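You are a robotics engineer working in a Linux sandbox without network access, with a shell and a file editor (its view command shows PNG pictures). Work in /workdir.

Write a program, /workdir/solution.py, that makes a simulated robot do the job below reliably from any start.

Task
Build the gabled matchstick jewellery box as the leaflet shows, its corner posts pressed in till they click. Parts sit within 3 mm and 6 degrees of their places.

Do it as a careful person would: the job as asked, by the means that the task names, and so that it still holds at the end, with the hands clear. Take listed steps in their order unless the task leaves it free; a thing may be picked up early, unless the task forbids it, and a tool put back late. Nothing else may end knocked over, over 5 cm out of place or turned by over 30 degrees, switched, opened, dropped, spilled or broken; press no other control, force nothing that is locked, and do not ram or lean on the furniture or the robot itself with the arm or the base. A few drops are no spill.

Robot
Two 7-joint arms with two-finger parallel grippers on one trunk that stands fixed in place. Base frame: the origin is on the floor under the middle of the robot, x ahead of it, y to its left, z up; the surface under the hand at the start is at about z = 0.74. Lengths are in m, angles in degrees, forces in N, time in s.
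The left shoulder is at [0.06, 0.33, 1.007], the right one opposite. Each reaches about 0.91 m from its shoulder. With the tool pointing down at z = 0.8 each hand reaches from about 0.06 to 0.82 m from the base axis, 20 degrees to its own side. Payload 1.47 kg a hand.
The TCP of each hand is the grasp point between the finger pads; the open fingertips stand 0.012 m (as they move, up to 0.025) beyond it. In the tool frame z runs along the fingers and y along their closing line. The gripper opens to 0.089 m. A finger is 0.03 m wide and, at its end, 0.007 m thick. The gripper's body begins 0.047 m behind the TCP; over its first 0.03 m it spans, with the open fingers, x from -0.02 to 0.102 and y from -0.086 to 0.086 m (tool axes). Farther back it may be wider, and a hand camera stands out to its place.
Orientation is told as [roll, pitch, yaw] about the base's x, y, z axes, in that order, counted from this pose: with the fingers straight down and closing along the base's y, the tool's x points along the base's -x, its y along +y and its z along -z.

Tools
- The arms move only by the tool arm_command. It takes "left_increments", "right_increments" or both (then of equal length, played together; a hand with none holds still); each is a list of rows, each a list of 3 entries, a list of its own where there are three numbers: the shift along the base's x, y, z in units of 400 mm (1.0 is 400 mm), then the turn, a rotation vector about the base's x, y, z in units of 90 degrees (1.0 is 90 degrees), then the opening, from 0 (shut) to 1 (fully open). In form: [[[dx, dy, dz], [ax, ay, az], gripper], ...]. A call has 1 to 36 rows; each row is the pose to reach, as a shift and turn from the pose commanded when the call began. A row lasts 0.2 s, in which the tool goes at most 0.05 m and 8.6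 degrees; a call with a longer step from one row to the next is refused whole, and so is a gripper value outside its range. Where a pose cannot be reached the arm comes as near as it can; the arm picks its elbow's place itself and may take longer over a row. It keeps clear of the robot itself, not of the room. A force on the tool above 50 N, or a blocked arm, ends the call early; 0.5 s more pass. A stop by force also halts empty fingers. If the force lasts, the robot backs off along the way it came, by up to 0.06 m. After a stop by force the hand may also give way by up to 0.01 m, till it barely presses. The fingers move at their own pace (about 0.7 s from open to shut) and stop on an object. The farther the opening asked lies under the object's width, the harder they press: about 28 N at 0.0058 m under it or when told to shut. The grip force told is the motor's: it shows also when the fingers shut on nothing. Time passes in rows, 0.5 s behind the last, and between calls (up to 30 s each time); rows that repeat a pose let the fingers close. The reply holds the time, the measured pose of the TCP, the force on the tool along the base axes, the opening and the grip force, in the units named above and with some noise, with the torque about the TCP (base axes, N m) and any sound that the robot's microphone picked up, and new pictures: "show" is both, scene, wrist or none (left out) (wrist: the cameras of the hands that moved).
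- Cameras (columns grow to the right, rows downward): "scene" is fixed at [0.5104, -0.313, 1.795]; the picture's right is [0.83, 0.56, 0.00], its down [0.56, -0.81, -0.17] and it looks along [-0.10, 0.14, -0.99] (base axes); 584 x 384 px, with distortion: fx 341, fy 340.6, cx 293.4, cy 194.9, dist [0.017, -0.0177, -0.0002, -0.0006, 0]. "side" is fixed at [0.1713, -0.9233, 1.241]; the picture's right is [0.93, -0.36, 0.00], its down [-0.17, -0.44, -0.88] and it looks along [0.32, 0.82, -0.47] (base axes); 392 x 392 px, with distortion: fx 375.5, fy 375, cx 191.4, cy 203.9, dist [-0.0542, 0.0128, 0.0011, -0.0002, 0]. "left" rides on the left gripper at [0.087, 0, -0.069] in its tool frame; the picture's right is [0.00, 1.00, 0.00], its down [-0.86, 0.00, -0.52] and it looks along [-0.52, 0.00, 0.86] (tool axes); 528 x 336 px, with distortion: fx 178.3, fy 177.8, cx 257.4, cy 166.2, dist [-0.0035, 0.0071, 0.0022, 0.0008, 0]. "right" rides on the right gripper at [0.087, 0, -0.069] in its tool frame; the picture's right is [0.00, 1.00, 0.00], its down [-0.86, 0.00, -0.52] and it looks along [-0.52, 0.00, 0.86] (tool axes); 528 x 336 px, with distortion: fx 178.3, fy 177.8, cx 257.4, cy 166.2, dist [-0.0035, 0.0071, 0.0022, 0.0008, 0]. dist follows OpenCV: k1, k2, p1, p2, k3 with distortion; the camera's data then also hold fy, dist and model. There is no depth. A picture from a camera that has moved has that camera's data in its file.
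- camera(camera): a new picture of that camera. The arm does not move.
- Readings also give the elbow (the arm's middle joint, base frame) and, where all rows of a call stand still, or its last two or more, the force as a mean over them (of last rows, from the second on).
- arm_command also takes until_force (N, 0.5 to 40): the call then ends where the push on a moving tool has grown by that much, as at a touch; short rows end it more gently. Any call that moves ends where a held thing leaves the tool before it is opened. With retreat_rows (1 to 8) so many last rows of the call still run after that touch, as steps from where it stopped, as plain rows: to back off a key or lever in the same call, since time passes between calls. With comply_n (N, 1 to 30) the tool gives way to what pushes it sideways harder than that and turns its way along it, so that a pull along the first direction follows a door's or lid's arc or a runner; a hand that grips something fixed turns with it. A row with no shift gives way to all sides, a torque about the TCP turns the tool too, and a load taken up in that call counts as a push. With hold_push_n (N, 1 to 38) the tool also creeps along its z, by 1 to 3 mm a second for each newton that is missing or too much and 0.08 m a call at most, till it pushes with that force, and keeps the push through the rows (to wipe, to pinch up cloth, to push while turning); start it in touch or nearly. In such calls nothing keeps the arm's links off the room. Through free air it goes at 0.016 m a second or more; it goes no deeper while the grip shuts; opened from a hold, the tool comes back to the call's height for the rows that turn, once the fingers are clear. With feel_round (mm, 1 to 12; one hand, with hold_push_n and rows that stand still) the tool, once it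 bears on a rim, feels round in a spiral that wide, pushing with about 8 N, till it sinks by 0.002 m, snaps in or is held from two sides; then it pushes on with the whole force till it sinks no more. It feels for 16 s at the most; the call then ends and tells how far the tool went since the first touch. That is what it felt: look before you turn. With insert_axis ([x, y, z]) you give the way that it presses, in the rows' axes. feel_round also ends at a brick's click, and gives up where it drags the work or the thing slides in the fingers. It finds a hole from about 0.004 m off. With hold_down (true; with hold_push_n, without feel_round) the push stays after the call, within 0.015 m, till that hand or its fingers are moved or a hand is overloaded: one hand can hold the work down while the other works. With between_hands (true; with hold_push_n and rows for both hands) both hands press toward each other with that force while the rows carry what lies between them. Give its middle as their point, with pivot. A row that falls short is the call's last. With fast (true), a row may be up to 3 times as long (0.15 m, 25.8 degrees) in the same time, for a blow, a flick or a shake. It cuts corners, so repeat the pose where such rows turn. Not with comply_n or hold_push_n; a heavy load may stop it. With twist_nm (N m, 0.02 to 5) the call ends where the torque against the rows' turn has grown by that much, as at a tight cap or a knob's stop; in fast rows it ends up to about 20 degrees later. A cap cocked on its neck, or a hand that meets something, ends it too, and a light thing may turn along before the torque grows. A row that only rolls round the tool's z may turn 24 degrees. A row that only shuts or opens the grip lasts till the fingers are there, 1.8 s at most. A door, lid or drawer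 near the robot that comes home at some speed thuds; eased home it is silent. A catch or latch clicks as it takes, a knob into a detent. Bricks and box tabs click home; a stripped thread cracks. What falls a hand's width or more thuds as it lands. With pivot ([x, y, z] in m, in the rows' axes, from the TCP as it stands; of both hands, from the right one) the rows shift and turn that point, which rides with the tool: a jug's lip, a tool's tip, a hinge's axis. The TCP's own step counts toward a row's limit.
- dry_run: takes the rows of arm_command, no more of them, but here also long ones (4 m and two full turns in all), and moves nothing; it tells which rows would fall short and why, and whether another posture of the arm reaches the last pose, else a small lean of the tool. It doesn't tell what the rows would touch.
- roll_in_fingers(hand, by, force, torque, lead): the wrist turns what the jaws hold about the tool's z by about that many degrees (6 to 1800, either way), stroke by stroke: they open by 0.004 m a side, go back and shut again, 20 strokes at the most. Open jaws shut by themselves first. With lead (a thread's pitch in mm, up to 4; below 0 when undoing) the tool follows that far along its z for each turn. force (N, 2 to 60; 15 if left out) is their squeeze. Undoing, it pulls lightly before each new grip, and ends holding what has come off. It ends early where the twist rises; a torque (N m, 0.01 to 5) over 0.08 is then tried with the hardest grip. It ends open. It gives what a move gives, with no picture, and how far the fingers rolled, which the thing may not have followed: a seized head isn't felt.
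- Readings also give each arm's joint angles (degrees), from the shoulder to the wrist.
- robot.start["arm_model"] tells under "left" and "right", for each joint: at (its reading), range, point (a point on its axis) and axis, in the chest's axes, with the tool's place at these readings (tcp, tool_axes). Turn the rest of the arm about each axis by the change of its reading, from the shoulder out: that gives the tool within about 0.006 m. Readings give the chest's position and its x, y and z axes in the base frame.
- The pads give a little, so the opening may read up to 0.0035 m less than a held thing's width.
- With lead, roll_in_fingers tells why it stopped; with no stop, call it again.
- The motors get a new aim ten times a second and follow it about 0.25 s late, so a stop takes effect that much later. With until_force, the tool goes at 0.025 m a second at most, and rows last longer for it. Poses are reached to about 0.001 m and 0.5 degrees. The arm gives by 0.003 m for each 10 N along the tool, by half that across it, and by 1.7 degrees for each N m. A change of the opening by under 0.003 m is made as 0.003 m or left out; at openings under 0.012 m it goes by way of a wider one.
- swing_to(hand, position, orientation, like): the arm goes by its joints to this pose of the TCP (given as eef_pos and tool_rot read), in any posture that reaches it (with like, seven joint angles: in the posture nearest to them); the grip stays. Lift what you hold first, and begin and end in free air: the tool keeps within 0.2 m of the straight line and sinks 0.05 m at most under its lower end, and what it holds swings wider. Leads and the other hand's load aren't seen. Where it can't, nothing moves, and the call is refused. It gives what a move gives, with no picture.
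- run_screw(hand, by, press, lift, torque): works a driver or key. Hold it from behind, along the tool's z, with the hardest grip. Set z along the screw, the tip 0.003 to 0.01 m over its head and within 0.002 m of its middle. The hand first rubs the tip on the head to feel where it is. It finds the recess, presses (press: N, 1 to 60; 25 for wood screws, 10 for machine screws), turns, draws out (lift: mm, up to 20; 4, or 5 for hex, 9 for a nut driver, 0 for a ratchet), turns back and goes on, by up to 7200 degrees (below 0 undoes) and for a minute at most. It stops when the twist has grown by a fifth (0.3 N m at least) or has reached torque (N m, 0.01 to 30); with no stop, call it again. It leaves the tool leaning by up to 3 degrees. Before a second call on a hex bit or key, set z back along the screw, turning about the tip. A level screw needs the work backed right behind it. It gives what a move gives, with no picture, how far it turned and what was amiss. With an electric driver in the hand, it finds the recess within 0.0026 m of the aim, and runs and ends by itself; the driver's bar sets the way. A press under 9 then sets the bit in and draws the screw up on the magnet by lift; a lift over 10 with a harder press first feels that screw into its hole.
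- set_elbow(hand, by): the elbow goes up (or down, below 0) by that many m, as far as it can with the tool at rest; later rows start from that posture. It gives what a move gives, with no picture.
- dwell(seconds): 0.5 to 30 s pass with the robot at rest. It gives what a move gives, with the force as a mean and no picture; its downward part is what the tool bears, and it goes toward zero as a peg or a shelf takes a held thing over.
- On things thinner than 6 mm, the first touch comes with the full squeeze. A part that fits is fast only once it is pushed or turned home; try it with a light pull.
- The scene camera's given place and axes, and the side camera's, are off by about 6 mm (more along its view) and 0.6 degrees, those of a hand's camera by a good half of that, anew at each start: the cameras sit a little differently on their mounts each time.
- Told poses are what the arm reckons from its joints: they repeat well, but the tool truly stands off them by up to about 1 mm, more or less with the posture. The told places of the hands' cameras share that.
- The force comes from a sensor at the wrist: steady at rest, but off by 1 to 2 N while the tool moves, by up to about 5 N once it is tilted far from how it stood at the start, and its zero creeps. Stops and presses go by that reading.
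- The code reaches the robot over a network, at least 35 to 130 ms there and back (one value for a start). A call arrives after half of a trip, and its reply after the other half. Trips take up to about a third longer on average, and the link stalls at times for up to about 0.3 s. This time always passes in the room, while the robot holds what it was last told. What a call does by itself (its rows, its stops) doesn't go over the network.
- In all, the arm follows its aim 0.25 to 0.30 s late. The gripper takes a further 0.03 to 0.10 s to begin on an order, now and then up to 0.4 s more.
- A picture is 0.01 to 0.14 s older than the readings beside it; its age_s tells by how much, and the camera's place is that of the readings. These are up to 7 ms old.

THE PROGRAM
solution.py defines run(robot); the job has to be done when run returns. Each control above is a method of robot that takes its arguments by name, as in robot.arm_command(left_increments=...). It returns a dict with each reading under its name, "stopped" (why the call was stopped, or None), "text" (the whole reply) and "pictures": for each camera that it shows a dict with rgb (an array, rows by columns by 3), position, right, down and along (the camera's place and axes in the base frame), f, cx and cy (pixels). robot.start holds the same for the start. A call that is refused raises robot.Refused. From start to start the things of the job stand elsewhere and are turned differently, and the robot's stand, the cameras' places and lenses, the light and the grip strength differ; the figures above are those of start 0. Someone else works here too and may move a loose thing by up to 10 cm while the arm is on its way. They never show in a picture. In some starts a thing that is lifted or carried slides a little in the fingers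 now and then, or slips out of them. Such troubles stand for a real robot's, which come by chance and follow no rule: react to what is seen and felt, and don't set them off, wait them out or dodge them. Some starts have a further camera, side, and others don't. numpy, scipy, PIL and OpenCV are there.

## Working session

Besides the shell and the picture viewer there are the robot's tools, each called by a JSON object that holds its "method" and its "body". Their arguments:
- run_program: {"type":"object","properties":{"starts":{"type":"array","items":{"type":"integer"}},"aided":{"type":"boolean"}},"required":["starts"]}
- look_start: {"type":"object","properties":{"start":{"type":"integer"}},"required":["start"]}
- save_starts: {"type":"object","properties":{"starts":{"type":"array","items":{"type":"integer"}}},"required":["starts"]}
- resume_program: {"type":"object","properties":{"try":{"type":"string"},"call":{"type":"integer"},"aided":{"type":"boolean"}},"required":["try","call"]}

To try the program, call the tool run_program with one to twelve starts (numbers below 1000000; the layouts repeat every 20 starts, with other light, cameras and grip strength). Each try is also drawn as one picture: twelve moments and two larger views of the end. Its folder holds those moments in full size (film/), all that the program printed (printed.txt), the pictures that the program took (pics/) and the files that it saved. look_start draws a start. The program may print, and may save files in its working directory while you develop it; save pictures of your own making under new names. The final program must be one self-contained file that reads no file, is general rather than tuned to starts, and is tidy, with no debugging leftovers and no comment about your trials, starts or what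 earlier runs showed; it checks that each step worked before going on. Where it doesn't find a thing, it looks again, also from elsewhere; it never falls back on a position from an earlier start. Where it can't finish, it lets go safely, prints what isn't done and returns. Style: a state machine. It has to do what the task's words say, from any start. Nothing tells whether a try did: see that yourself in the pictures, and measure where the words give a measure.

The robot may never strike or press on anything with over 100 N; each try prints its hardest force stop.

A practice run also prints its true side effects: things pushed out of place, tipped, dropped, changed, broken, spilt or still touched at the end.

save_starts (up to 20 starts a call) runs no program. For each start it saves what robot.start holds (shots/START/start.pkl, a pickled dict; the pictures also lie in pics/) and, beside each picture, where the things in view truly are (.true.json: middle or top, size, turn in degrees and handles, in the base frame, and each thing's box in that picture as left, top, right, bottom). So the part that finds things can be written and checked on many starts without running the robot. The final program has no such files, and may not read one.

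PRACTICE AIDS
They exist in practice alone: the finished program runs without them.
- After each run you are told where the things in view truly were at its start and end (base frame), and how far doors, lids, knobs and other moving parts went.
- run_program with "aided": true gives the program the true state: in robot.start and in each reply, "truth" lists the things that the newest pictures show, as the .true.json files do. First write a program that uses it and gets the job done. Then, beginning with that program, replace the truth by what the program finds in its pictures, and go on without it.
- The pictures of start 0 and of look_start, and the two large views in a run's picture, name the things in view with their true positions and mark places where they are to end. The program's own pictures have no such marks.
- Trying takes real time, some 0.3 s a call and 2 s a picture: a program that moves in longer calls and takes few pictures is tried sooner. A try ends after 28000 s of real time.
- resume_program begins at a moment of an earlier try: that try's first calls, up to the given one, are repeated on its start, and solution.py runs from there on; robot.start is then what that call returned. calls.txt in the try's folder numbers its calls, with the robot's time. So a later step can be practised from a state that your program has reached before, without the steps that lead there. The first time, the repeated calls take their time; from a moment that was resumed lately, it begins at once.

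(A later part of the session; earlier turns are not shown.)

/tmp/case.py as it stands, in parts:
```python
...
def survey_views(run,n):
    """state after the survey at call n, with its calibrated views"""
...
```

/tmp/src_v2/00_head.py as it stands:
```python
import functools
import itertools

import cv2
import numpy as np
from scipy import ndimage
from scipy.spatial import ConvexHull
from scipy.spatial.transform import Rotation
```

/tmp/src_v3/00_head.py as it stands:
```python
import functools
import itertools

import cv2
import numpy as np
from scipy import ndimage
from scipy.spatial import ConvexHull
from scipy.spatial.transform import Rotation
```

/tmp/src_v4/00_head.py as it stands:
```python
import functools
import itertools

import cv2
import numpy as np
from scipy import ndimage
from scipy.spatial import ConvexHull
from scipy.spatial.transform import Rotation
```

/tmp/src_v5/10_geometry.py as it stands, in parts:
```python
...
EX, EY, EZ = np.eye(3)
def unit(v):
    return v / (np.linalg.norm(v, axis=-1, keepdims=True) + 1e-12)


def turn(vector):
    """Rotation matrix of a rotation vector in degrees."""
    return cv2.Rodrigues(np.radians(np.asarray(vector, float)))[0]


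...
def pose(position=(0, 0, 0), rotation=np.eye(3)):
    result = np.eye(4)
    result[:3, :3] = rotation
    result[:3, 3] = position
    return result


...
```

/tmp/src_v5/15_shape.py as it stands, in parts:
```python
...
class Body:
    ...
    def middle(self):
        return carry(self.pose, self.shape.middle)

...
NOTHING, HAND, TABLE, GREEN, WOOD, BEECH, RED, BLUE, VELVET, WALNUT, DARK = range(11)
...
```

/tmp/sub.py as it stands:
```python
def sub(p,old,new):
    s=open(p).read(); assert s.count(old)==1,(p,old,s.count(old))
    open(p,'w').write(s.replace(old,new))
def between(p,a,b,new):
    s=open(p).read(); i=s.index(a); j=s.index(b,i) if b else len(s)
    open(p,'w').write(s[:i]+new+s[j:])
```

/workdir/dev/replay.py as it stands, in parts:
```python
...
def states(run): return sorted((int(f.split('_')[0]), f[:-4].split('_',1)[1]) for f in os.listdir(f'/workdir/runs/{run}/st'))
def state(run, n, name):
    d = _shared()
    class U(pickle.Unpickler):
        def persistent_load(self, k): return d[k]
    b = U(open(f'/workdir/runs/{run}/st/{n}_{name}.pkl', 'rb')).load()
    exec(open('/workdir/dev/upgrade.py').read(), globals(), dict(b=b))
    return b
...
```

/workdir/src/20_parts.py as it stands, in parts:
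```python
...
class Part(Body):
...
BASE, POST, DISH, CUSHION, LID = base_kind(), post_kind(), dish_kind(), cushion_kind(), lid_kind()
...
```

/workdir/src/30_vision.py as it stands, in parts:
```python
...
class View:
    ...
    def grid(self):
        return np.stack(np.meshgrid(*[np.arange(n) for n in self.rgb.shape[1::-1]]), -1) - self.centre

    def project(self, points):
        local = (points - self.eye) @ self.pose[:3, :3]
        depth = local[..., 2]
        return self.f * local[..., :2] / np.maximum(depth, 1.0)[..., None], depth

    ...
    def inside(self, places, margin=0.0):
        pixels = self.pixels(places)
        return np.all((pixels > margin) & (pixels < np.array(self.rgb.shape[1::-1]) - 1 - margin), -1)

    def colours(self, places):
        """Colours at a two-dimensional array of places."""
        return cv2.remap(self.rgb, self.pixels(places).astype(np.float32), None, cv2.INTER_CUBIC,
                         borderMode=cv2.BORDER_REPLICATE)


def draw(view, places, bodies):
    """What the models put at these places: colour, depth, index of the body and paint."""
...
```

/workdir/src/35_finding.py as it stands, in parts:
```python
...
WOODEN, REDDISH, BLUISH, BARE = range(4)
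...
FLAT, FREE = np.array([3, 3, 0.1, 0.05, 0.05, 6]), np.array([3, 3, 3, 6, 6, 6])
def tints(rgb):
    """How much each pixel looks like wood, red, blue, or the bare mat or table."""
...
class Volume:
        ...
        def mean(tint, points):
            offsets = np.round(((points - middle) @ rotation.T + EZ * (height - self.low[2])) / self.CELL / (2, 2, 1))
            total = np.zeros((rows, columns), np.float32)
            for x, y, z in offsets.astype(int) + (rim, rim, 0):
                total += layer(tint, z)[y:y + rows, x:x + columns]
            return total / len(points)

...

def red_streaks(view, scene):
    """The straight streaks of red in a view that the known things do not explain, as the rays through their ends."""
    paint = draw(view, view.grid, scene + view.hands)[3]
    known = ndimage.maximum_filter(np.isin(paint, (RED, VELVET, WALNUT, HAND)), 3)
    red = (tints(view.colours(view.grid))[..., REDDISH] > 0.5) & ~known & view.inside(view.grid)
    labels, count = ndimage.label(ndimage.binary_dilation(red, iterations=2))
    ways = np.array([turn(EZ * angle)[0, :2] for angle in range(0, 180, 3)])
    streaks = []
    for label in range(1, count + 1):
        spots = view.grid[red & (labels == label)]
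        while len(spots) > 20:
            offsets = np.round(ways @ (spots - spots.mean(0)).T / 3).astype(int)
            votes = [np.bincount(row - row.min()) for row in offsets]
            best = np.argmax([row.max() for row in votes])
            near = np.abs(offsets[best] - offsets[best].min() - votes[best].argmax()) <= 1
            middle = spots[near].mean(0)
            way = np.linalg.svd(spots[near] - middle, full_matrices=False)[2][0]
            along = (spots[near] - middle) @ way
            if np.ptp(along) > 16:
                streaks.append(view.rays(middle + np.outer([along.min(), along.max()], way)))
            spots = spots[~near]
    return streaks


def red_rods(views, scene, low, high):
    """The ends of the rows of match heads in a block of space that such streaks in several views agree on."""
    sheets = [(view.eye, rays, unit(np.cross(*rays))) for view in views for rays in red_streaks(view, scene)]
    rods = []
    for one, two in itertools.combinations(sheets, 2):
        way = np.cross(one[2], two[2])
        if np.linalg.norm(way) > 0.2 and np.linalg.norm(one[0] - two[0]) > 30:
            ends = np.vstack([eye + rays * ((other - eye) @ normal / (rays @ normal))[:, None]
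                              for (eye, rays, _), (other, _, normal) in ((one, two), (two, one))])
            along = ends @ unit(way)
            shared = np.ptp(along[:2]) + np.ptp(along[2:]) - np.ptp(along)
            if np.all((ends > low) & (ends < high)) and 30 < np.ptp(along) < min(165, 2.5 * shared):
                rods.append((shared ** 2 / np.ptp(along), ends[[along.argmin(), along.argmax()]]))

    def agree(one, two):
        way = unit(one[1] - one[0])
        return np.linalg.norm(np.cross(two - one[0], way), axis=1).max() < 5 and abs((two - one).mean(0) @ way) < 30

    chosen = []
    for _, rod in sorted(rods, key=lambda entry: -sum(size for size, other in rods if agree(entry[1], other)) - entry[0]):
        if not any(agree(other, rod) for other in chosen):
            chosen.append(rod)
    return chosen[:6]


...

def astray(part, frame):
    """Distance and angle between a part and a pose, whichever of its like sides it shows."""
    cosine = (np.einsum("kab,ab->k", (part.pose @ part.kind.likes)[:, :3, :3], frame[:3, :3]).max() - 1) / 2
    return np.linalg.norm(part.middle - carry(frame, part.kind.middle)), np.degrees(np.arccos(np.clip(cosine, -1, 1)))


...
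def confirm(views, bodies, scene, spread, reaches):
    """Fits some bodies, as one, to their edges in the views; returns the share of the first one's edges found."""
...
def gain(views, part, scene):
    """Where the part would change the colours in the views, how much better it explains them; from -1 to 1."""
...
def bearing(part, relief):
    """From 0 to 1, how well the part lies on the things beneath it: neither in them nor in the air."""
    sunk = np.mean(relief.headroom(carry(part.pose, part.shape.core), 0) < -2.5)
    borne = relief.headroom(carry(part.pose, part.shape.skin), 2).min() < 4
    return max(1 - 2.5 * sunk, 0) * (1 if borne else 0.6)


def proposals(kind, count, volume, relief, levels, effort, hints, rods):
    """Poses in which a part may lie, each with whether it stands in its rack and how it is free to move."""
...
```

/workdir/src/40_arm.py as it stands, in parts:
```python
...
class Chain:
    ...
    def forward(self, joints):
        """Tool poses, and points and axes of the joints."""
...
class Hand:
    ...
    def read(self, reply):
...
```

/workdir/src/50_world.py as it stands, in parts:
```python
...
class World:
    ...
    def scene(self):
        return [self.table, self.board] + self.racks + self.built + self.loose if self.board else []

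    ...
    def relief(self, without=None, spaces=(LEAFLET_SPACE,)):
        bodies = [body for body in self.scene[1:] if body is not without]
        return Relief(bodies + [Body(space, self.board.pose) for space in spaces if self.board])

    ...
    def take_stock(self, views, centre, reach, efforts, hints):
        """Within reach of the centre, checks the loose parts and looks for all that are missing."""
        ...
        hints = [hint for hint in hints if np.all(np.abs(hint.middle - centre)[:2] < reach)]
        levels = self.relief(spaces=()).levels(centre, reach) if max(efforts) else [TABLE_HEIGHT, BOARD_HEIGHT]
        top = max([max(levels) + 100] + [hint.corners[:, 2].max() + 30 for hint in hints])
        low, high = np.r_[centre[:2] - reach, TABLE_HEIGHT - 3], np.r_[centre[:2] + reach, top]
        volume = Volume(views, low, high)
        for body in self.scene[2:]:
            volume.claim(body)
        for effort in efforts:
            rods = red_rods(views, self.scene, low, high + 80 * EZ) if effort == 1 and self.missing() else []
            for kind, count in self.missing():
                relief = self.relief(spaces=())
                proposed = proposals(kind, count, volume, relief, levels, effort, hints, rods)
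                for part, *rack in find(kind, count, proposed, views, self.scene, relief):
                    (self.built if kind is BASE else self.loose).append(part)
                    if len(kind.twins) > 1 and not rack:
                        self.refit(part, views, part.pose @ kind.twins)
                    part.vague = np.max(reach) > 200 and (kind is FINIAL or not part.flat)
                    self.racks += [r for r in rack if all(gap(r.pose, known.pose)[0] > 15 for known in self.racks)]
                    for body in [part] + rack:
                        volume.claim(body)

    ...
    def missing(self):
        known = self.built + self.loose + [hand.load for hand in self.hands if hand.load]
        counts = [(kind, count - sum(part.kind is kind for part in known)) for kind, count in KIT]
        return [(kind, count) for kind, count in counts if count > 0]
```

```bash
cd /workdir && cp -r src /tmp/src_v6 && cat > /tmp/c103.py <<'E'
exec(open('/tmp/case.py').read())
import pickle,time
def stray_red(view, scene):
    paint = draw(view, view.grid, scene + view.hands)[3]
    known = ndimage.maximum_filter(np.isin(paint, (RED, VELVET, WALNUT, HAND)), 3)
    return (tints(view.colours(view.grid))[..., REDDISH] > 0.5) & ~known & view.inside(view.grid)
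def red_spots(views, reds, low, high):
    sights=[]
    for view, red in zip(views, reds):
        labels, count = ndimage.label(ndimage.binary_dilation(red, iterations=4))
        for label in range(1,count+1):
            places=view.grid[red&(labels==label)]
            if len(places)>3 and np.ptp(places,axis=0).max()<32:
                sights.append((view.eye, unit(view.rays(places.mean(0)))))
    eyes, rays = np.array(sights).transpose(1,0,2)
    print('sights',len(sights))
    points = (eyes[:,None]+rays[:,None]*np.arange(80,420,2.)[:,None]).reshape(-1,3)
    points = points[np.all((points>low)&(points<high),1)]
    near = np.exp(-np.sum(np.cross(points[:,None]-eyes, rays)**2,-1)/5**2)
    spots=[]
    for _ in range(4):
        best=near.sum(1).argmax()
        spots.append(points[best]); print(points[best], near[best].sum())
        near[:, near[best]>0.1]=0
    return spots
def stripes(views, spot):
    ways=np.array([turn(EZ*yaw)@turn(EY*pitch)@EX for yaw in range(0,360,4) for pitch in range(-60,61,6)])
    points=spot+ways[:,None]*np.linspace(8,68,11)[:,None]
    total=np.zeros(len(ways)); 
    for view in views:
        if not view.inside(view.project(spot)[0]): continue
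        grey=np.log(view.colours(view.grid).clip(0).sum(-1)+60)
        gy,gx=np.gradient(grey)
        field=cv2.GaussianBlur(np.dstack([gx*gx-gy*gy,2*gx*gy,gx*gx+gy*gy]),(0,0),2.5)
        places=view.project(points)[0]
        tx,ty=unit(places[:,-1]-places[:,0]).T[...,None]
        a,b,c=np.moveaxis(cv2.remap(field,(places+view.centre).astype(np.float32),None,cv2.INTER_LINEAR),-1,0)
        total+=(-(a*(tx*tx-ty*ty)+b*2*tx*ty)/(c+0.003)).mean(1)
    o=np.argsort(-total)[:5]
    for k in o: print('   ',ways[k],total[k])
    return ways[o]
for n in (82,354):
    b,vs=survey_views('028_start103',n)
    w=b.world
    t=time.time()
    reds=[stray_red(v,w.scene) for v in vs]
    print(time.time()-t)
    low,high=np.array([270,-500,737]),np.array([720,550,930])
    for s in red_spots(vs,reds,low,high)[:2]:
        ways=stripes(vs,s)
        way=ways[0]
        for roll in (0,30,60):
          for dz in (0,-5):
            z=-way; x=unit(np.cross(EZ,z)); R=np.column_stack([x,np.cross(z,x),z])@turn(EZ*roll)
            p=Part(POST,pose(s+EZ*dz-R@(EZ*73),R))
            sh=confirm(vs,[p],w.scene,FREE,(4,3,2,1.5))
            print(roll,dz,round(sh,2),round(gain(vs,p,w.scene),2),bearing(p,w.relief(spaces=())),p.middle,p.pose[2,:3])
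    print(time.time()-t)
E
python3 /tmp/c103.py
```

```text
2.144686222076416
sights 90
[559.53  25.08 778.81] 7.434532960800664
[371.99 238.31 762.09] 2.76088474190899
[433.6  360.94 759.69] 2.688291299021741
[611.39 -58.01 765.12] 2.57282813406861
    [-0.76  0.64  0.1 ] 7.211916907586395
    [-0.77  0.64  0.  ] 7.206430902806511
    [-0.8   0.58  0.1 ] 7.1725300635794875
    [-0.72  0.69  0.  ] 7.138310535329677
    [-0.81  0.59  0.  ] 7.07625628866185
0 0 0.66 0.48 1.0 [527.99  52.49 775.81] [ 0.03  1.   -0.  ]
0 -5 0.61 0.48 1.0 [527.79  52.24 775.7 ] [-0.  1. -0.]
30 0 0.31 0.32 1.0 [527.64  52.03 779.57] [0.26 0.97 0.02]
30 -5 0.2 0.29 1.0 [527.36  51.84 778.05] [ 0.52  0.85 -0.  ]
60 0 0.44 0.47 1.0 [527.23  51.44 776.52] [ 0.99  0.16 -0.04]
60 -5 0.6 0.45 1.0 [526.84  51.08 775.2 ] [ 0.98  0.19 -0.01]
    [-0.18  0.72  0.67] 2.2305469303141283
    [-0.23  0.71  0.67] 2.2260032283658915
    [-0.16  0.65  0.74] 2.194180263243729
    [-0.12  0.66  0.74] 2.1363442904284886
    [ 0.23  0.92 -0.31] 2.1164760725590397
0 0 0.24 -0.61 0.6916666666666667 [365.88 265.51 786.  ] [-0.03  0.7  -0.71]
0 -5 0.27 -0.57 0.6583333333333333 [366.39 266.21 785.73] [-0.05  0.71 -0.7 ]
30 0 0.24 -0.53 0.8333333333333334 [366.08 263.9  788.24] [ 0.38  0.59 -0.71]
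30 -5 0.28 -0.41 0.4916666666666667 [366.48 269.07 785.25] [ 0.39  0.53 -0.75]
60 0 0.35 -0.48 0.5 [368.34 268.3  786.9 ] [ 0.6   0.44 -0.67]
60 -5 0.33 -0.45 0.5416666666666667 [367.63 268.99 787.18] [ 0.59  0.4  -0.7 ]
6.19801139831543
1.6418485641479492
sights 94
[559.01  25.8  778.64] 6.002879655938464
[531.35 273.41 746.86] 2.995530342758906
[432.17 242.17 763.34] 2.8332835355562245
[372.05 289.86 763.96] 2.823109998455426
    [-0.76  0.64  0.1 ] 6.345846199072078
    [-0.72  0.69  0.1 ] 6.189751782988651
    [-0.8   0.58  0.1 ] 6.187270399913131
    [-0.72  0.69  0.  ] 6.006161422342095
    [-0.67  0.74  0.  ] 5.921201589474963
0 0 0.74 0.51 1.0 [528.11  52.4  775.91] [ 0.01  1.   -0.01]
0 -5 0.74 0.51 1.0 [528.21  52.55 775.87] [ 0.03  1.   -0.01]
30 0 0.38 0.07 0.6 [529.23  52.36 786.01] [ 0.32  0.95 -0.03]
30 -5 0.28 0.35 1.0 [528.11  52.2  777.87] [ 0.5   0.87 -0.02]
60 0 0.51 0.52 1.0 [527.85  51.27 776.98] [ 0.99  0.13 -0.02]
60 -5 0.56 0.48 1.0 [527.45  50.89 775.81] [ 0.98  0.18 -0.  ]
    [ 0.03 -1.    0.  ] 3.713469754642626
    [ 0.03 -0.99 -0.1 ] 3.6521422019659657
    [ 0.03 -0.99  0.1 ] 3.6427269549572703
    [-0.03 -0.99  0.1 ] 3.6306039000917014
    [-0.03 -1.    0.  ] 3.603450133111064
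0 0 0.5 -0.62 0 [532.02 233.01 747.64] [-0.    1.    0.03]
0 -5 0.0 0.0 0 [532.76 233.14 741.86] [0. 1. 0.]
30 0 0.64 -0.37 0 [529.67 234.06 748.14] [0.49 0.87 0.03]
30 -5 0.0 0.0 0 [532.76 233.14 741.86] [0.5  0.87 0.  ]
60 0 0.48 -0.39 0 [532.56 236.95 747.82] [ 0.86  0.5  -0.08]
60 -5 0.0 0.27 0 [532.76 233.14 741.86] [ 0.87  0.5  -0.  ]
5.059484004974365
```

```bash
cd /workdir && cat > /tmp/e1.py <<'E'
exec(open('/tmp/sub.py').read())
p='src/35_finding.py'
between(p,'def red_streaks(view, scene):','    labels, count = ndimage.label(ndimage.binary_dilation(red, iterations=2))','''def stray_red(view, scene):
    """Which pixels of a view are red though no known thing there is."""
    paint = draw(view, view.grid, scene + view.hands)[3]
    known = ndimage.maximum_filter(np.isin(paint, (RED, VELVET, WALNUT, HAND)), 3)
    return (tints(view.colours(view.grid))[..., REDDISH] > 0.5) & ~known & view.inside(view.grid)


def red_streaks(view, red):
    """The straight streaks among these pixels, as the rays through their ends."""
''')
sub(p,'def red_rods(views, scene, low, high):','def red_rods(views, reds, low, high):')
sub(p,'''    sheets = [(view.eye, rays, unit(np.cross(*rays))) for view in views for rays in red_streaks(view, scene)]''',
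'''    sheets = [(view.eye, rays, unit(np.cross(*rays))) for view, red in zip(views, reds) for rays in red_streaks(view, red)]''')
sub(p,'''def astray(part, frame):''','''def red_spots(views, reds, low, high):
    """The points in a block of space where the sights on small red blobs in several views meet."""
    sights = []
    for view, red in zip(views, reds):
        labels, count = ndimage.label(ndimage.binary_dilation(red, iterations=4))
        blobs = [view.grid[red & (labels == label)] for label in range(1, count + 1)]
        sights += [(view.eye, unit(view.rays(blob.mean(0)))) for blob in blobs
                   if len(blob) > 3 and np.ptp(blob, axis=0).max() < 36]
    eyes, rays = np.reshape(sights, (-1, 2, 3)).transpose(1, 0, 2)
    points = (eyes[:, None] + rays[:, None] * np.arange(80, 420, 2)[:, None]).reshape(-1, 3)
    points = points[np.all((points > low) & (points < high), 1)]
    near = np.exp(-np.sum(np.cross(points[:, None] - eyes, rays) ** 2, -1) / 5 ** 2)
    spots = []
    while len(spots) < 4 and near.sum(1).max(initial=0) > 1.3:
        best = near.sum(1).argmax()
        spots.append(points[best])
        near[:, near[best] > 0.1] = 0
    return spots


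def posts_from(spot, views):
    """Poses of a post that has its heads at this spot; its sticks show as stripes along it."""
    frames = np.array([turn(EZ * yaw) @ turn(EY * tilt) for yaw in range(0, 360, 4) for tilt in range(12, 169, 6)])
    points = spot - frames[:, None, :, 2] * np.linspace(8, 68, 11)[:, None]
    stripes = np.zeros(len(frames))
    for view in [view for view in views if view.inside(view.project(spot)[0])]:
        down, right = np.gradient(np.log(view.colours(view.grid).clip(0).sum(-1) + 60))
        field = cv2.GaussianBlur(np.dstack([right ** 2 - down ** 2, 2 * right * down, right ** 2 + down ** 2]), (0, 0), 2.5)
        places = view.project(points)[0]
        x, y = unit(places[:, -1] - places[:, 0]).T[..., None]
        cosine, sine, size = cv2.split(cv2.remap(field, (places + view.centre).astype(np.float32), None, cv2.INTER_LINEAR))
        stripes -= ((cosine * (x * x - y * y) + sine * 2 * x * y) / (size + 0.003)).mean(1)
    rotations = [frames[stripes.argmax()] @ turn(EZ * roll) for roll in (0, 22, 45, 68)]
    return [Part(POST, pose(spot - 3 * EZ - 73 * rotation[:, 2], rotation)) for rotation in rotations]


def astray(part, frame):''')
p='src/50_world.py'
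sub(p,'''            rods = red_rods(views, self.scene, low, high + 80 * EZ) if effort == 1 and self.missing() else []
            for kind, count in self.missing():
                relief = self.relief(spaces=())
                proposed = proposals(kind, count, volume, relief, levels, effort, hints, rods)
''','''            reds = [stray_red(view, self.scene) for view in views if effort == 1 and self.missing()]
            rods = red_rods(views, reds, low, high + 80 * EZ)
            for kind, count in self.missing():
                relief = self.relief(spaces=())
                leads = [post for spot in red_spots(views, reds, low, high) for post in posts_from(spot, views)] if kind is POST else []
                proposed = proposals(kind, count, volume, relief, levels, effort, hints + leads, rods)
''')
E
python3 /tmp/e1.py && cat > /tmp/c103.py <<'E'
exec(open('/tmp/case.py').read())
for n in (82,354,404):
    b,vs=survey_views('028_start103',n)
    w=b.world
    t=time.time()
    k=len(w.loose)
    w.take_stock(vs, w.board.pose[:3, 3], np.array([225, 530]), range(2), [])
    print(round(time.time()-t), [k.name for k,c in w.missing()], [(p.kind.name,p.middle,p.pose[2,:3]) for p in w.loose if p.kind is POST and not p.flat])
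E
python3 /tmp/c103.py; grep -v "insert\|carrier\|measure\|align\|width" runs/028_start106/log.txt | cut -c1-220 | sed -n '/verify post/,$p' | tail -n +22 | head -50
```

```text
27 [] [('post', array([528.05,  52.52, 775.81]), array([-1.  ,  0.04, -0.  ]))]
24 [] [('post', array([528.12,  52.38, 775.96]), array([-1.  ,  0.01, -0.01]))]
27 [] [('post', array([528.46,  52.55, 775.92]), array([-1.  ,  0.07, -0.  ]))]
    press [-0.4 -0.3  3.5] 1.4776113612388144
    press [-1.6 -1.1 11.9] 1.277611361238769
      #213 arm_command  ['heard: snap']
    press [-4.7 -3.6 20. ] 0.27761136123876895
#214 657s verify 
    verify post share 0.79 col 0.00 off [0.39 0.23 0.16] [ 0.96 -0.31  0.58] shift [-0.07  0.97 -0.38]  012_verify.jpg
#217 661s choose 
#217 662s approach post right cost 0.2 lean 0/0 w 18 open 34/34 at [323. 244. 794.] to [ 477. -154.  767.]
    pick post share 0.87 col 0.82 off [ 0.1   0.03 -0.  ] [ 0.   -0.   -0.03] shift [ 0.47  1.5  -0.36]  013_pick.jpg
#225 674s grasp 
#228 684s carry 
#257 745s release 
#259 749s press 
    press [ 0.  -0.3  3.6] 1.1526273605950337
    press [-1.5 -1.2 13.6] 0.9526273605949882
      #264 arm_command  ['heard: snap']
    press [-7.2 -3.6 24.5] 0.15262736059503368
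#265 763s verify 
    verify post share 0.83 col 0.00 off [ 0.32  0.43 -0.04] [ 0.7  -0.36 -0.26] shift [ 0.26  1.01 -0.79]  016_verify.jpg
#268 766s choose 
#268 766s inspect 
      REFUSED swing_to it found no way there; nothing moved
      REFUSED swing_to it found no way there; nothing moved
      #285 arm_command  ["right hand out of reach, approached as far as the arm can: row 3 (row 3: the arm would meet the robot's body; short by 0.005 m and 2.0 degrees)"]
    HITCH the right hand did not get where it was sent
#285 793s recover 
#287 794s survey 
#337 883s choose 
#337 883s inspect 
      REFUSED swing_to it found no way there; nothing moved
      REFUSED swing_to it found no way there; nothing moved
      #343 arm_command  ["right hand out of reach, approached as far as the arm can: row 3 (row 3: the arm would meet the robot's body; short by 0.005 m and 2.0 degrees)"]
    HITCH the right hand did not get where it was sent
#343 902s recover 
#345 903s survey 
#393 977s choose 
#393 977s inspect 
      REFUSED swing_to it found no way there; nothing moved
      #399 arm_command  ["right hand out of reach, approached as far as the arm can: row 1 (row 1: the arm would meet the robot's body; short by 0.007 m and 4.0 degrees)"]
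    HITCH the right hand did not get where it was sent
#399 996s recover 
#401 998s survey 
#452 1086s choose 
#452 1086s inspect 
      REFUSED swing_to it found no way there; nothing moved
      #458 arm_command  ["right hand out of reach, approached as far as the arm can: row 1 (row 1: the arm would meet the robot's body; short by 0.007 m and 4.0 degrees)"]
    HITCH the right hand did not get where it was sent
#458 1104s recover 
#460 1106s survey 
#510 1189s choose 
```

```bash
cd /workdir && python3 - <<'E'
import cv2,numpy as np
a=cv2.imread('runs/028_start106/pics/000_side.png') 
import glob
fs=sorted(glob.glob('runs/028_start106/pics/*scene.png'))
b=cv2.imread(fs[1])
ims=[cv2.resize(b,None,fx=1.5,fy=1.5)]
if a is None: a=cv2.imread('start0/pics/000_side.png')
ims.append(cv2.resize(a,(576,576)))
cv2.imwrite('v/a.png',np.hstack(ims))
print(fs[1])
E
cat > /tmp/c106.py <<'E'
exec(open('/tmp/case.py').read())
for n,s in states('028_start106'):
    if s=='recover':
        b=state('028_start106',n,s); h=b.world.hands[1]
        print(n,h.tool[:3,3],h.tool[:3,2],h.tool[:3,0],h.joints, h.chain.forward(h.joints)[1][0][[3,5]].round())
print([(p.kind.name,p.middle.round(),p.vague) for p in b.world.loose if p.kind in (DISH,CUSHION)])
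print(h.chain.points, h.chain.limits)
E
python3 /tmp/c106.py
```

```text
runs/028_start106/pics/006_scene.png
285 [ 152.  -380.4  907.9] [-0.21  0.04 -0.98] [ 0.92 -0.33 -0.21] [-34.1 -75.4  10.1 172.4   5.   94.3 -12.8] [[-159. -171. 1131.]
 [ 142. -349. 1164.]]
343 [ 151.7 -380.5  908.4] [-0.2   0.04 -0.98] [ 0.92 -0.34 -0.2 ] [-34.4 -76.2   9.7 172.6   5.   94.5 -13.1] [[-160. -169. 1127.]
 [ 140. -349. 1164.]]
399 [ 157.5 -379.8  906.7] [-0.2   0.03 -0.98] [ 0.92 -0.35 -0.19] [-22.2 -74.3   0.6 172.7  -1.9  92.8  -1.3] [[-188. -228. 1137.]
 [ 137. -359. 1164.]]
458 [ 157.3 -379.5  906.5] [-0.2   0.03 -0.98] [ 0.92 -0.35 -0.2 ] [-22.  -74.1   0.8 172.7  -1.9  92.8  -1.3] [[-188. -229. 1138.]
 [ 138. -359. 1163.]]
516 [ 156.9 -378.7  905.8] [-0.2   0.03 -0.98] [ 0.92 -0.35 -0.2 ] [-22.7 -74.4   1.8 172.9  -1.3  92.8  -1.6] [[-187. -225. 1136.]
 [ 138. -357. 1162.]]
572 [ 150.6 -380.6  906.4] [-0.2   0.04 -0.98] [ 0.92 -0.34 -0.2 ] [-36.  -77.1  11.2 173.    6.1  94.8 -14.6] [[-156. -161. 1123.]
 [ 140. -347. 1162.]]
631 [ 151.5 -381.   908.3] [-0.21  0.03 -0.98] [ 0.92 -0.34 -0.2 ] [-34.3 -76.3  10.  172.6   5.   94.5 -13. ] [[-160. -169. 1127.]
 [ 140. -348. 1164.]]
688 [ 157.3 -379.4  906.6] [-0.2   0.02 -0.98] [ 0.92 -0.35 -0.19] [-23.2 -74.6   2.2 172.8  -1.   92.8  -2.1] [[-186. -222. 1135.]
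 [ 138. -356. 1163.]]
[('cushion', array([ 314., -244.,  763.]), False), ('dish', array([ 304., -392.,  763.]), False)]
[[  60.13 -329.98 1007.1 ]
 [  60.13 -329.98 1007.1 ]
 [  -7.72 -443.1  1268.7 ]
 [  31.27 -415.69 1290.7 ]
 [ 304.38 -198.68 1331.4 ]
 [ 304.38 -198.68 1331.4 ]
 [ 361.96 -149.16 1234.4 ]] [[-175.  175.]
 [-116.  118.]
 [-175.  175.]
 [  -3.  181.]
 [-175.  175.]
 [ -95.  178.]
 [-175.  175.]]
```

View /workdir/v/a.png

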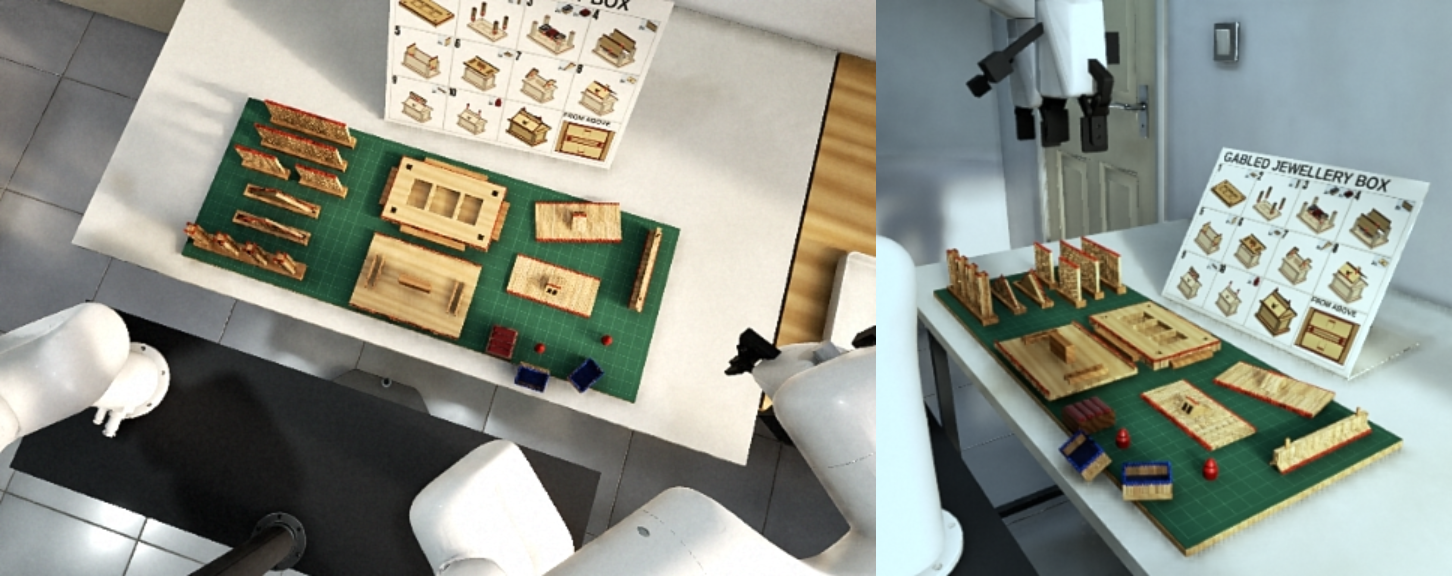

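```bash
cd /workdir && grep -n "under_arm\|\.room(" src/*.py | cut -c1-170; cat src/00_head.py; grep -n "HITCH\|stopped\|leant\|slid\|REFUSED\|SWINGDEV\|thud" runs/028_start104/log.txt | cut -c1-220
```

```text
src/45_space.py:51:        return sum(self.room(np.abs(self.heights - level) < 0.5) for level in (TABLE_HEIGHT, BOARD_HEIGHT))
src/45_space.py:68:    def under_arm(self, chain, joints):
src/45_space.py:97:        if (chain.room(np.array(stops)).min() > 0 and relief.under(chain.forward(path)[0], outline, 12).min() > 10
src/45_space.py:98:                and relief.under_arm(chain, path).min() > 0
src/47_grasp.py:120:            room = np.minimum(hand.chain.room(joints), hand.chain.room(lifted))
src/47_grasp.py:121:            good &= rises & (room > 3) & (self.around.under_arm(hand.chain, joints) > 0)
src/47_grasp.py:187:        good &= reached & leaves & (np.minimum(hand.chain.room(joints), hand.chain.room(drawn)) > 6)
src/47_grasp.py:188:        good &= (relief.under(frames @ tool, gripper(60).bulk, 12) > 50) & (relief.under_arm(hand.chain, joints) > 0)
src/48_shove.py:14:    flat, open_air = relief.flat_room(), relief.room(relief.heights < BOARD_HEIGHT + 35)
src/48_shove.py:92:            good &= reached & (hand.chain.room(joints) > 5) & (relief.under_arm(hand.chain, joints) > 0)
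src/48_shove.py:132:                if (reached[0] and good.all() and hand.chain.room(joints).min() > 5
src/48_shove.py:133:                        and relief.under_arm(hand.chain, joints).min() > 0):
src/50_world.py:102:            good &= (hand.chain.room(joints) > 6) & (relief.under_arm(hand.chain, joints) > 0)
src/50_world.py:120:            rooms = np.array([relief.under(tools, hand.outline(), 6), relief.under_arm(hand.chain, joints) + 20,
src/50_world.py:121:                              apart(hand.chain.balls(joints, hand.width), obstacle), 3 * hand.chain.room(joints)])
import functools
import itertools

import cv2
import numpy as np
from scipy import ndimage, sparse
from scipy.spatial import ConvexHull
from scipy.spatial.transform import Rotation


9:    measure share 0.65 n 139 slide [ 0.6  0.9 -0.2  0.2  0.7  0.1] off [ 0.59  0.8  23.96] [ 0.68  0.2  -0.21]  002_measure.jpg
11:    measure share 0.66 n 132 slide [ 0.6  0.8 -0.7  0.1  0.6  0.2] off [-0.22 -0.23 11.75] [ 0.04 -0.06 -0.32]  003_measure.jpg
32:    measure share 0.68 n 120 slide [ 0.1  0.4 -0.   0.   0.3 -0.1] off [ 0.98 -1.34 23.38] [-0.05 -0.19  0.19]  006_measure.jpg
34:    measure share 0.66 n 108 slide [ 0.3  0.3 -0.3  0.   0.3 -0.1] off [ 0.02 -0.06 11.27] [-0.07 -0.11 -0.33]  007_measure.jpg
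58:    measure share 0.64 n 114 slide [ 0.5  0.5 -0.6  0.   0.1  0. ] off [-0.3   1.08 23.4 ] [ 0.3  -0.04 -0.53]  010_measure.jpg
60:    measure share 0.69 n 120 slide [ 0.5  0.3 -0.4  0.   0.3  0. ] off [-0.08  0.02 11.61] [ 0.44 -0.06 -0.07]  011_measure.jpg
81:    measure share 0.78 n 152 slide [ 0.8  0.7  0.4  0.3  0.3 -0.2] off [ 1.63  0.6  23.34] [ 0.17 -0.3   0.52]  014_measure.jpg
83:    measure share 0.76 n 142 slide [0.5 0.6 0.6 0.3 0.4 0. ] off [ 0.08 -0.03 10.85] [-0.31  0.08 -0.06]  015_measure.jpg
107:    slid [ 2.11  0.74  7.65  0.06 -4.17 -0.04] 0.8059701492537313 False (0, 0) 228.75
108:    measure share 0.82 n 272 slide [ 0.5  0.   0.3  0.1 -1.5  0.1] off [-0.04 -1.66 91.05] [ 5.91 -0.   -0.1 ]  018_measure.jpg
110:    measure share 0.82 n 268 slide [ 1.1 -0.2  0.2  0.1 -1.9  0.1] off [ 0.4  -0.45 13.44] [0.52 0.28 0.36]  019_measure.jpg
128:    measure share 0.60 n 198 slide [ 0.1  0.5 -0.3  0.1  0.1 -0.2] off [ 0.87 -1.26 98.6 ] [ 0.13 -0.14  0.06]  022_measure.jpg
130:    measure share 0.71 n 204 slide [-0.3  0.5 -0.5  0.1  0.3  0. ] off [-0.23 -0.05 12.44] [-0.26 -0.36 -0.26]  023_measure.jpg
147:      #401 SWINGDEV right [  30.    3.    2.  147. -109.   71. -113.] [  15.    3.   17.  147. -109.   72. -113.]
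149:    measure share 0.36 n 49 slide [-0.2  0.8  0.5 -0.1  0.1 -0. ] off [-0.09  0.29 37.  ] [ 0.06 -0.18 -0.1 ]  026_measure.jpg
151:    measure share 0.31 n 36 slide [-0.2  0.8 -0.2 -0.1 -0.   0.1] off [-0.56 -0.07 13.88] [-0.2   0.14 -0.29]  027_measure.jpg
169:    slid [0.01 0.   4.85 0.   0.   0.  ] 0.9583333333333334 False (0, 0) 529.2
170:    measure share 0.97 n 552 slide [ 0.2  0.9  0.  -0.5  0.2  0.1] off [ 0.19  0.67 83.19] [-0.11 -0.43  0.08]  030_measure.jpg
172:    measure share 0.91 n 533 slide [ 0.5  0.7 -0.  -0.4  0.2  0.1] off [ 0.76  0.14 77.34] [ 0.03 -0.18 -0.01]  031_measure.jpg
191:    slid [-0.    0.   14.24  0.    0.    0.  ] 0.7054108216432866 False (np.float64(10.5), np.float64(0.3229166666666667)) 273.85
192:    measure share 0.88 n 301 slide [0.7 0.6 0.9 0.4 1.1 0.1] off [ 0.43 -2.62 74.42] [-0.83 -0.25  0.15]  034_measure.jpg
194:    measure share 0.88 n 311 slide [0.5 0.7 0.8 0.6 1.2 0.1] off [ 0.2  -0.08 77.  ] [-0.15 -0.39  0.2 ]  035_measure.jpg
200:    slid [ 0.4   0.54  0.63 -0.25  1.25  0.22] 0.812015503875969 True (np.float64(280.65), np.float64(0.6847195357833655)) 363.35
201:    measure share 0.88 n 315 slide [-0.1 -0.1  0.2  0.6  0.1 -0. ] off [ 0.1  -0.56 79.03] [-0.23  0.39 -0.41]  036_measure.jpg
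207:    measure share 0.85 n 305 slide [-0.2 -0.1  0.5  0.7 -0.1 -0.1] off [ 0.19  0.08 79.18] [-0.13 -0.18  0.13]  037_measure.jpg
213:    measure share 0.87 n 313 slide [-0.2 -0.1  0.4  0.6  0.  -0.1] off [ 0.7  -0.5  78.82] [-0.23 -0.16  0.12]  038_measure.jpg
223:    HITCH the long wall does not sit in its place
234:    slid [-0.02  0.    5.29  0.    0.    0.  ] 0.6666666666666666 False (np.float64(-37.10000000000001), np.float64(0.19457013574660634)) 94.95
235:    measure share 0.69 n 143 slide [ 0.3  0.3 -0.1  0.3 -0.9  0.4] off [ 1.21 -0.82 84.47] [0.24 0.93 0.43]  041_measure.jpg
237:    measure share 0.72 n 155 slide [ 0.6  0.4 -0.1  0.3 -0.9  0.4] off [-0.06 -0.32 77.67] [-0.15 -0.14 -0.  ]  042_measure.jpg
255:      #648 SWINGDEV left [ 12.  11.  -0. 113.   0.  56.  57.] [  6.   9.  -1. 124.   0.  47.  96.]
256:      #648 swing_to stopped (left hand): the held thing left the tool; the commanded pose  []
257:    HITCH the end wall has left the fingers
267:    measure share 0.54 n 135 slide [ 1.   0.3 -1.1  0.5  0.3 -0.1] off [ 2.31 -0.01 89.59] [0.68 0.03 0.23]  046_measure.jpg
269:    measure share 0.61 n 147 slide [ 1.   0.3 -1.6  0.6  0.1 -0. ] off [ 0.35  0.13 77.49] [ 0.32  0.14 -0.35]  047_measure.jpg
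275:    measure share 0.66 n 140 slide [ 1.1  0.  -1.1  0.6  0.2 -0.2] off [ 0.55  0.28 78.5 ] [-0.25  0.05  0.35]  048_measure.jpg
281:    measure share 0.61 n 147 slide [ 1.1  0.  -1.2  0.5  0.2 -0.1] off [-0.15  0.8  78.75] [-0.01 -0.38  0.08]  049_measure.jpg
286:    measure share 0.61 n 131 slide [ 1.2  0.  -0.9  0.5  0.3  0.1] off [ 1.05 -0.21 78.91] [-0.16  0.16 -0.03]  050_measure.jpg
304:      #755 SWINGDEV left [  49.    1.   -1.  150. -105.   81.  104.] [  32.    2.   16.  150. -105.   81.  104.]
306:    measure share 0.87 n 1417 slide [ 0.6  0.1  2.6 -0.1 -0.2  0.1] off [ 1.53  1.27 16.62] [-0.33 -0.11 -0.39]  053_measure.jpg
308:    slid [-0.02  0.    3.11  0.    0.    0.  ] 0.8074644549763034 False (np.float64(798.8000000000001), np.float64(0.6359338061465721)) 1204.75
309:    measure share 0.85 n 1446 slide [ 1.4  1.  -0.2 -0.2 -0.2  0.1] off [0.86 1.32 6.29] [ 0.19 -0.05  0.04]  054_measure.jpg
315:    measure share 0.84 n 1453 slide [ 1.6  1.   0.  -0.3 -0.2  0.1] off [-0.23 -0.42  7.42] [-0.32 -0.19  0.01]  055_measure.jpg
331:    measure share 0.70 n 201 slide [ 0.   0.7  0.6  0.1  0.  -0. ] off [ 1.67 -1.48 22.42] [0.07 0.13 0.19]  058_measure.jpg
333:    measure share 0.71 n 183 slide [ 0.1  0.6  0.5  0.1 -0.4 -0.1] off [-0.06  0.11  9.83] [0.08 0.48 0.18]  059_measure.jpg
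347:      #838 arm_command stopped in row 1 (left hand): the force on the tool passed its limit a ['stops so far: 1, the hardest at 50 N']
348:    HITCH the left hand did not get where it was sent
375:    HITCH the fingers did not close on the gable
416:    slid [-0.93  0.    5.51  0.    0.    0.  ] 0.7257617728531855 False (np.float64(104.39999999999999), np.float64(0.5013262599469496)) 205.45
417:    measure share 0.73 n 263 slide [-0.5  0.9 -0.1  0.   0.7 -0.1] off [ 0.69 -0.17 16.43] [-0.1  -0.28  0.27]  064_measure.jpg
426:    measure share 0.67 n 231 slide [ 0.1  0.7  0.1 -0.   0.7 -0.1] off [0.9  0.02 9.51] [-0.2  -0.2  -0.25]  065_measure.jpg
438:    measure share 0.70 n 246 slide [-0.3  1.1 -0.   0.   0.7 -0.1] off [-0.38 -0.05 10.91] [0.12 0.18 0.06]  066_measure.jpg
447:    measure share 0.71 n 247 slide [-0.3  0.9 -0.   0.   0.5 -0.1] off [-0.02  0.29 11.02] [ 0.08  0.34 -0.01]  067_measure.jpg
497:    measure share 0.79 n 541 slide [ 0.1  0.3 -0.1  0.1  0.4 -0.1] off [ 1.23 -0.11 33.13] [ 0.1  -0.17  0.32]  070_measure.jpg
506:    measure share 0.78 n 452 slide [-0.3  0.1 -0.1  0.2  0.3 -0. ] off [ 0.03  0.58 11.42] [ 0.18 -0.14 -0.09]  071_measure.jpg
518:    measure share 0.73 n 438 slide [-0.2 -0.1 -0.  -0.3  0.3  0.1] off [ 1.48 -0.44 13.25] [-0.51  0.14  0.05]  072_measure.jpg
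575:    measure share 0.72 n 515 slide [-0.4  0.8 -0.3 -0.1  0.4 -0.2] off [ 1.55  0.37 34.92] [0.02 0.29 0.24]  075_measure.jpg
584:    measure share 0.70 n 536 slide [-0.6  0.8 -0.3  0.   0.3 -0.1] off [ 0.46 -0.24 11.8 ] [ 0.01 -0.27 -0.3 ]  076_measure.jpg
646:    measure share 0.74 n 486 slide [ 0.3  0.7 -0.4  0.  -0.6  0.1] off [ 0.54  0.46 26.84] [-0.78 -0.33 -0.03]  079_measure.jpg
652:    measure share 0.70 n 428 slide [ 0.   1.   0.2 -0.1 -0.7 -0. ] off [-0.    0.08  8.3 ] [ 0.06 -0.34  0.08]  080_measure.jpg
732:    measure share 0.52 n 22 slide [-0.4  0.7 -0.7 -0.   0.  -0. ] off [-0.64 -0.43 26.14] [-0.15  0.15 -0.02]  083_measure.jpg
739:    measure share 0.82 n 33 slide [ 0.1  0.7 -1.2 -0.  -0.2 -0. ] off [ 0.46 -0.48 13.64] [-0.2   0.35 -0.09]  084_measure.jpg
807:    measure share 0.88 n 23 slide [ 0.7  0.4 -1.2 -0.  -0.3  0. ] off [-0.53  0.69 35.24] [ 0.38 -0.12 -0.15]  087_measure.jpg
814:    measure share 1.00 n 24 slide [ 0.1  1.1 -0.6 -0.1  0.4  0.1] off [-1.14  0.09 11.98] [-0.77  0.14 -0.17]  088_measure.jpg
825:    measure share 0.87 n 20 slide [ 0.1  1.1 -0.6 -0.1  0.4  0.1] off [ 0.01  0.04 13.78] [-0.33  0.35 -0.22]  089_measure.jpg
835:    measure share 0.87 n 20 slide [-0.1  1.2 -0.6 -0.1  0.6  0.1] off [-0.22  0.16 14.07] [-0.42  0.38 -0.23]  090_measure.jpg
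847:    measure share 1.00 n 23 slide [-0.1  1.1 -0.8 -0.1  0.4  0.1] off [ 0.72  0.16 14.45] [ 0.26 -0.34  0.41]  091_measure.jpg
859:    measure share 0.91 n 21 slide [ 0.   1.3 -1.  -0.1  0.3  0.1] off [ 0.01 -0.42 13.7 ] [-0.12 -0.3   0.32]  092_measure.jpg
870:    measure share 0.91 n 21 slide [ 0.1  1.3 -0.4 -0.1  0.2  0.1] off [-0.4   0.47 14.21] [-0.14  0.21 -0.29]  093_measure.jpg
892:    measure share 0.75 n 15 slide [-0.2  1.3 -0.1 -0.1 -0.2  0.1] off [-0.11 -0.59 13.09] [ 0.29 -0.59  0.26]  094_measure.jpg
905:    measure share 0.88 n 14 slide [-0.1  1.3 -0.2 -0.1 -0.   0.1] off [ 0.08 -0.06 13.86] [-0.   -0.04  0.22]  095_measure.jpg
916:    measure share 0.87 n 13 slide [ 0.   1.3 -0.4 -0.1  0.3  0. ] off [ 0.58  0.53 14.2 ] [-0.27  0.01 -0.18]  096_measure.jpg
926:    measure share 0.78 n 14 slide [-0.3  0.8  0.1 -0.  -0.3  0.1] off [-0.58 -1.02 13.34] [ 0.2  -0.12  0.26]  097_measure.jpg
937:    measure share 0.78 n 14 slide [-0.1  1.  -0.4 -0.1 -0.3  0. ] off [ 0.37 -0.03 14.04] [ 0.17 -0.23 -0.22]  098_measure.jpg
949:    measure share 0.78 n 14 slide [-0.3  1.3  0.2 -0.1  0.4  0.1] off [-1.19  0.32 13.4 ] [-0.5   0.36 -0.24]  099_measure.jpg
956:    measure share 0.76 n 13 slide [ 0.   1.1  0.  -0.1  0.3  0. ] off [ 2.09  0.02 13.45] [-0.13 -0.34 -0.28]  100_measure.jpg
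979:    measure share 0.94 n 17 slide [-0.6  1.3 -0.1 -0.1  0.5  0.1] off [ 0.51 -0.27 14.14] [-0.09 -0.15 -0.  ]  101_measure.jpg
988:    measure share 0.82 n 14 slide [-0.4  1.   0.3 -0.   0.3  0.1] off [-1.04  0.03 14.6 ] [ 0.08 -0.33  0.1 ]  102_measure.jpg
999:    measure share 0.86 n 18 slide [-0.6  1.  -0.  -0.1 -0.4  0. ] off [-0.26  1.88 14.54] [ 0.65 -0.22 -0.01]  103_measure.jpg
1006:    measure share 1.00 n 19 slide [ 0.2  1.1 -0.1 -0.1 -1.1  0. ] off [-0.13 -1.86 12.66] [ 0.75 -0.29 -0.09]  104_measure.jpg
1015:    HITCH the finial did not go in
1034:    measure share 0.94 n 30 slide [ 0.4  0.6  0.1 -0.  -2.3  0. ] off [-2.73 -1.58 19.66] [ 0.07 -1.27 -0.  ]  105_measure.jpg
1040:    measure share 1.00 n 31 slide [ 0.4  0.7  0.3 -0.  -2.2  0. ] off [-0.06  0.08 14.47] [-0.09  0.14 -0.14]  106_measure.jpg
1113:    measure share 0.35 n 8 slide [-0.5  0.4 -1.2 -0.  -0.4 -0. ] off [-2.2  -0.46 39.26] [-0.58 -0.17  0.38]  108_measure.jpg
1122:    measure share 0.27 n 6 slide [-0.5  0.3 -1.  -0.  -0.3 -0. ] off [ 0.04  1.15 11.3 ] [-0.04  0.62  0.57]  109_measure.jpg
1134:    measure share 0.36 n 8 slide [-0.5  0.  -0.6 -0.  -0.4 -0. ] off [-0.01 -1.28 14.87] [-0.16  0.08 -0.26]  110_measure.jpg
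```

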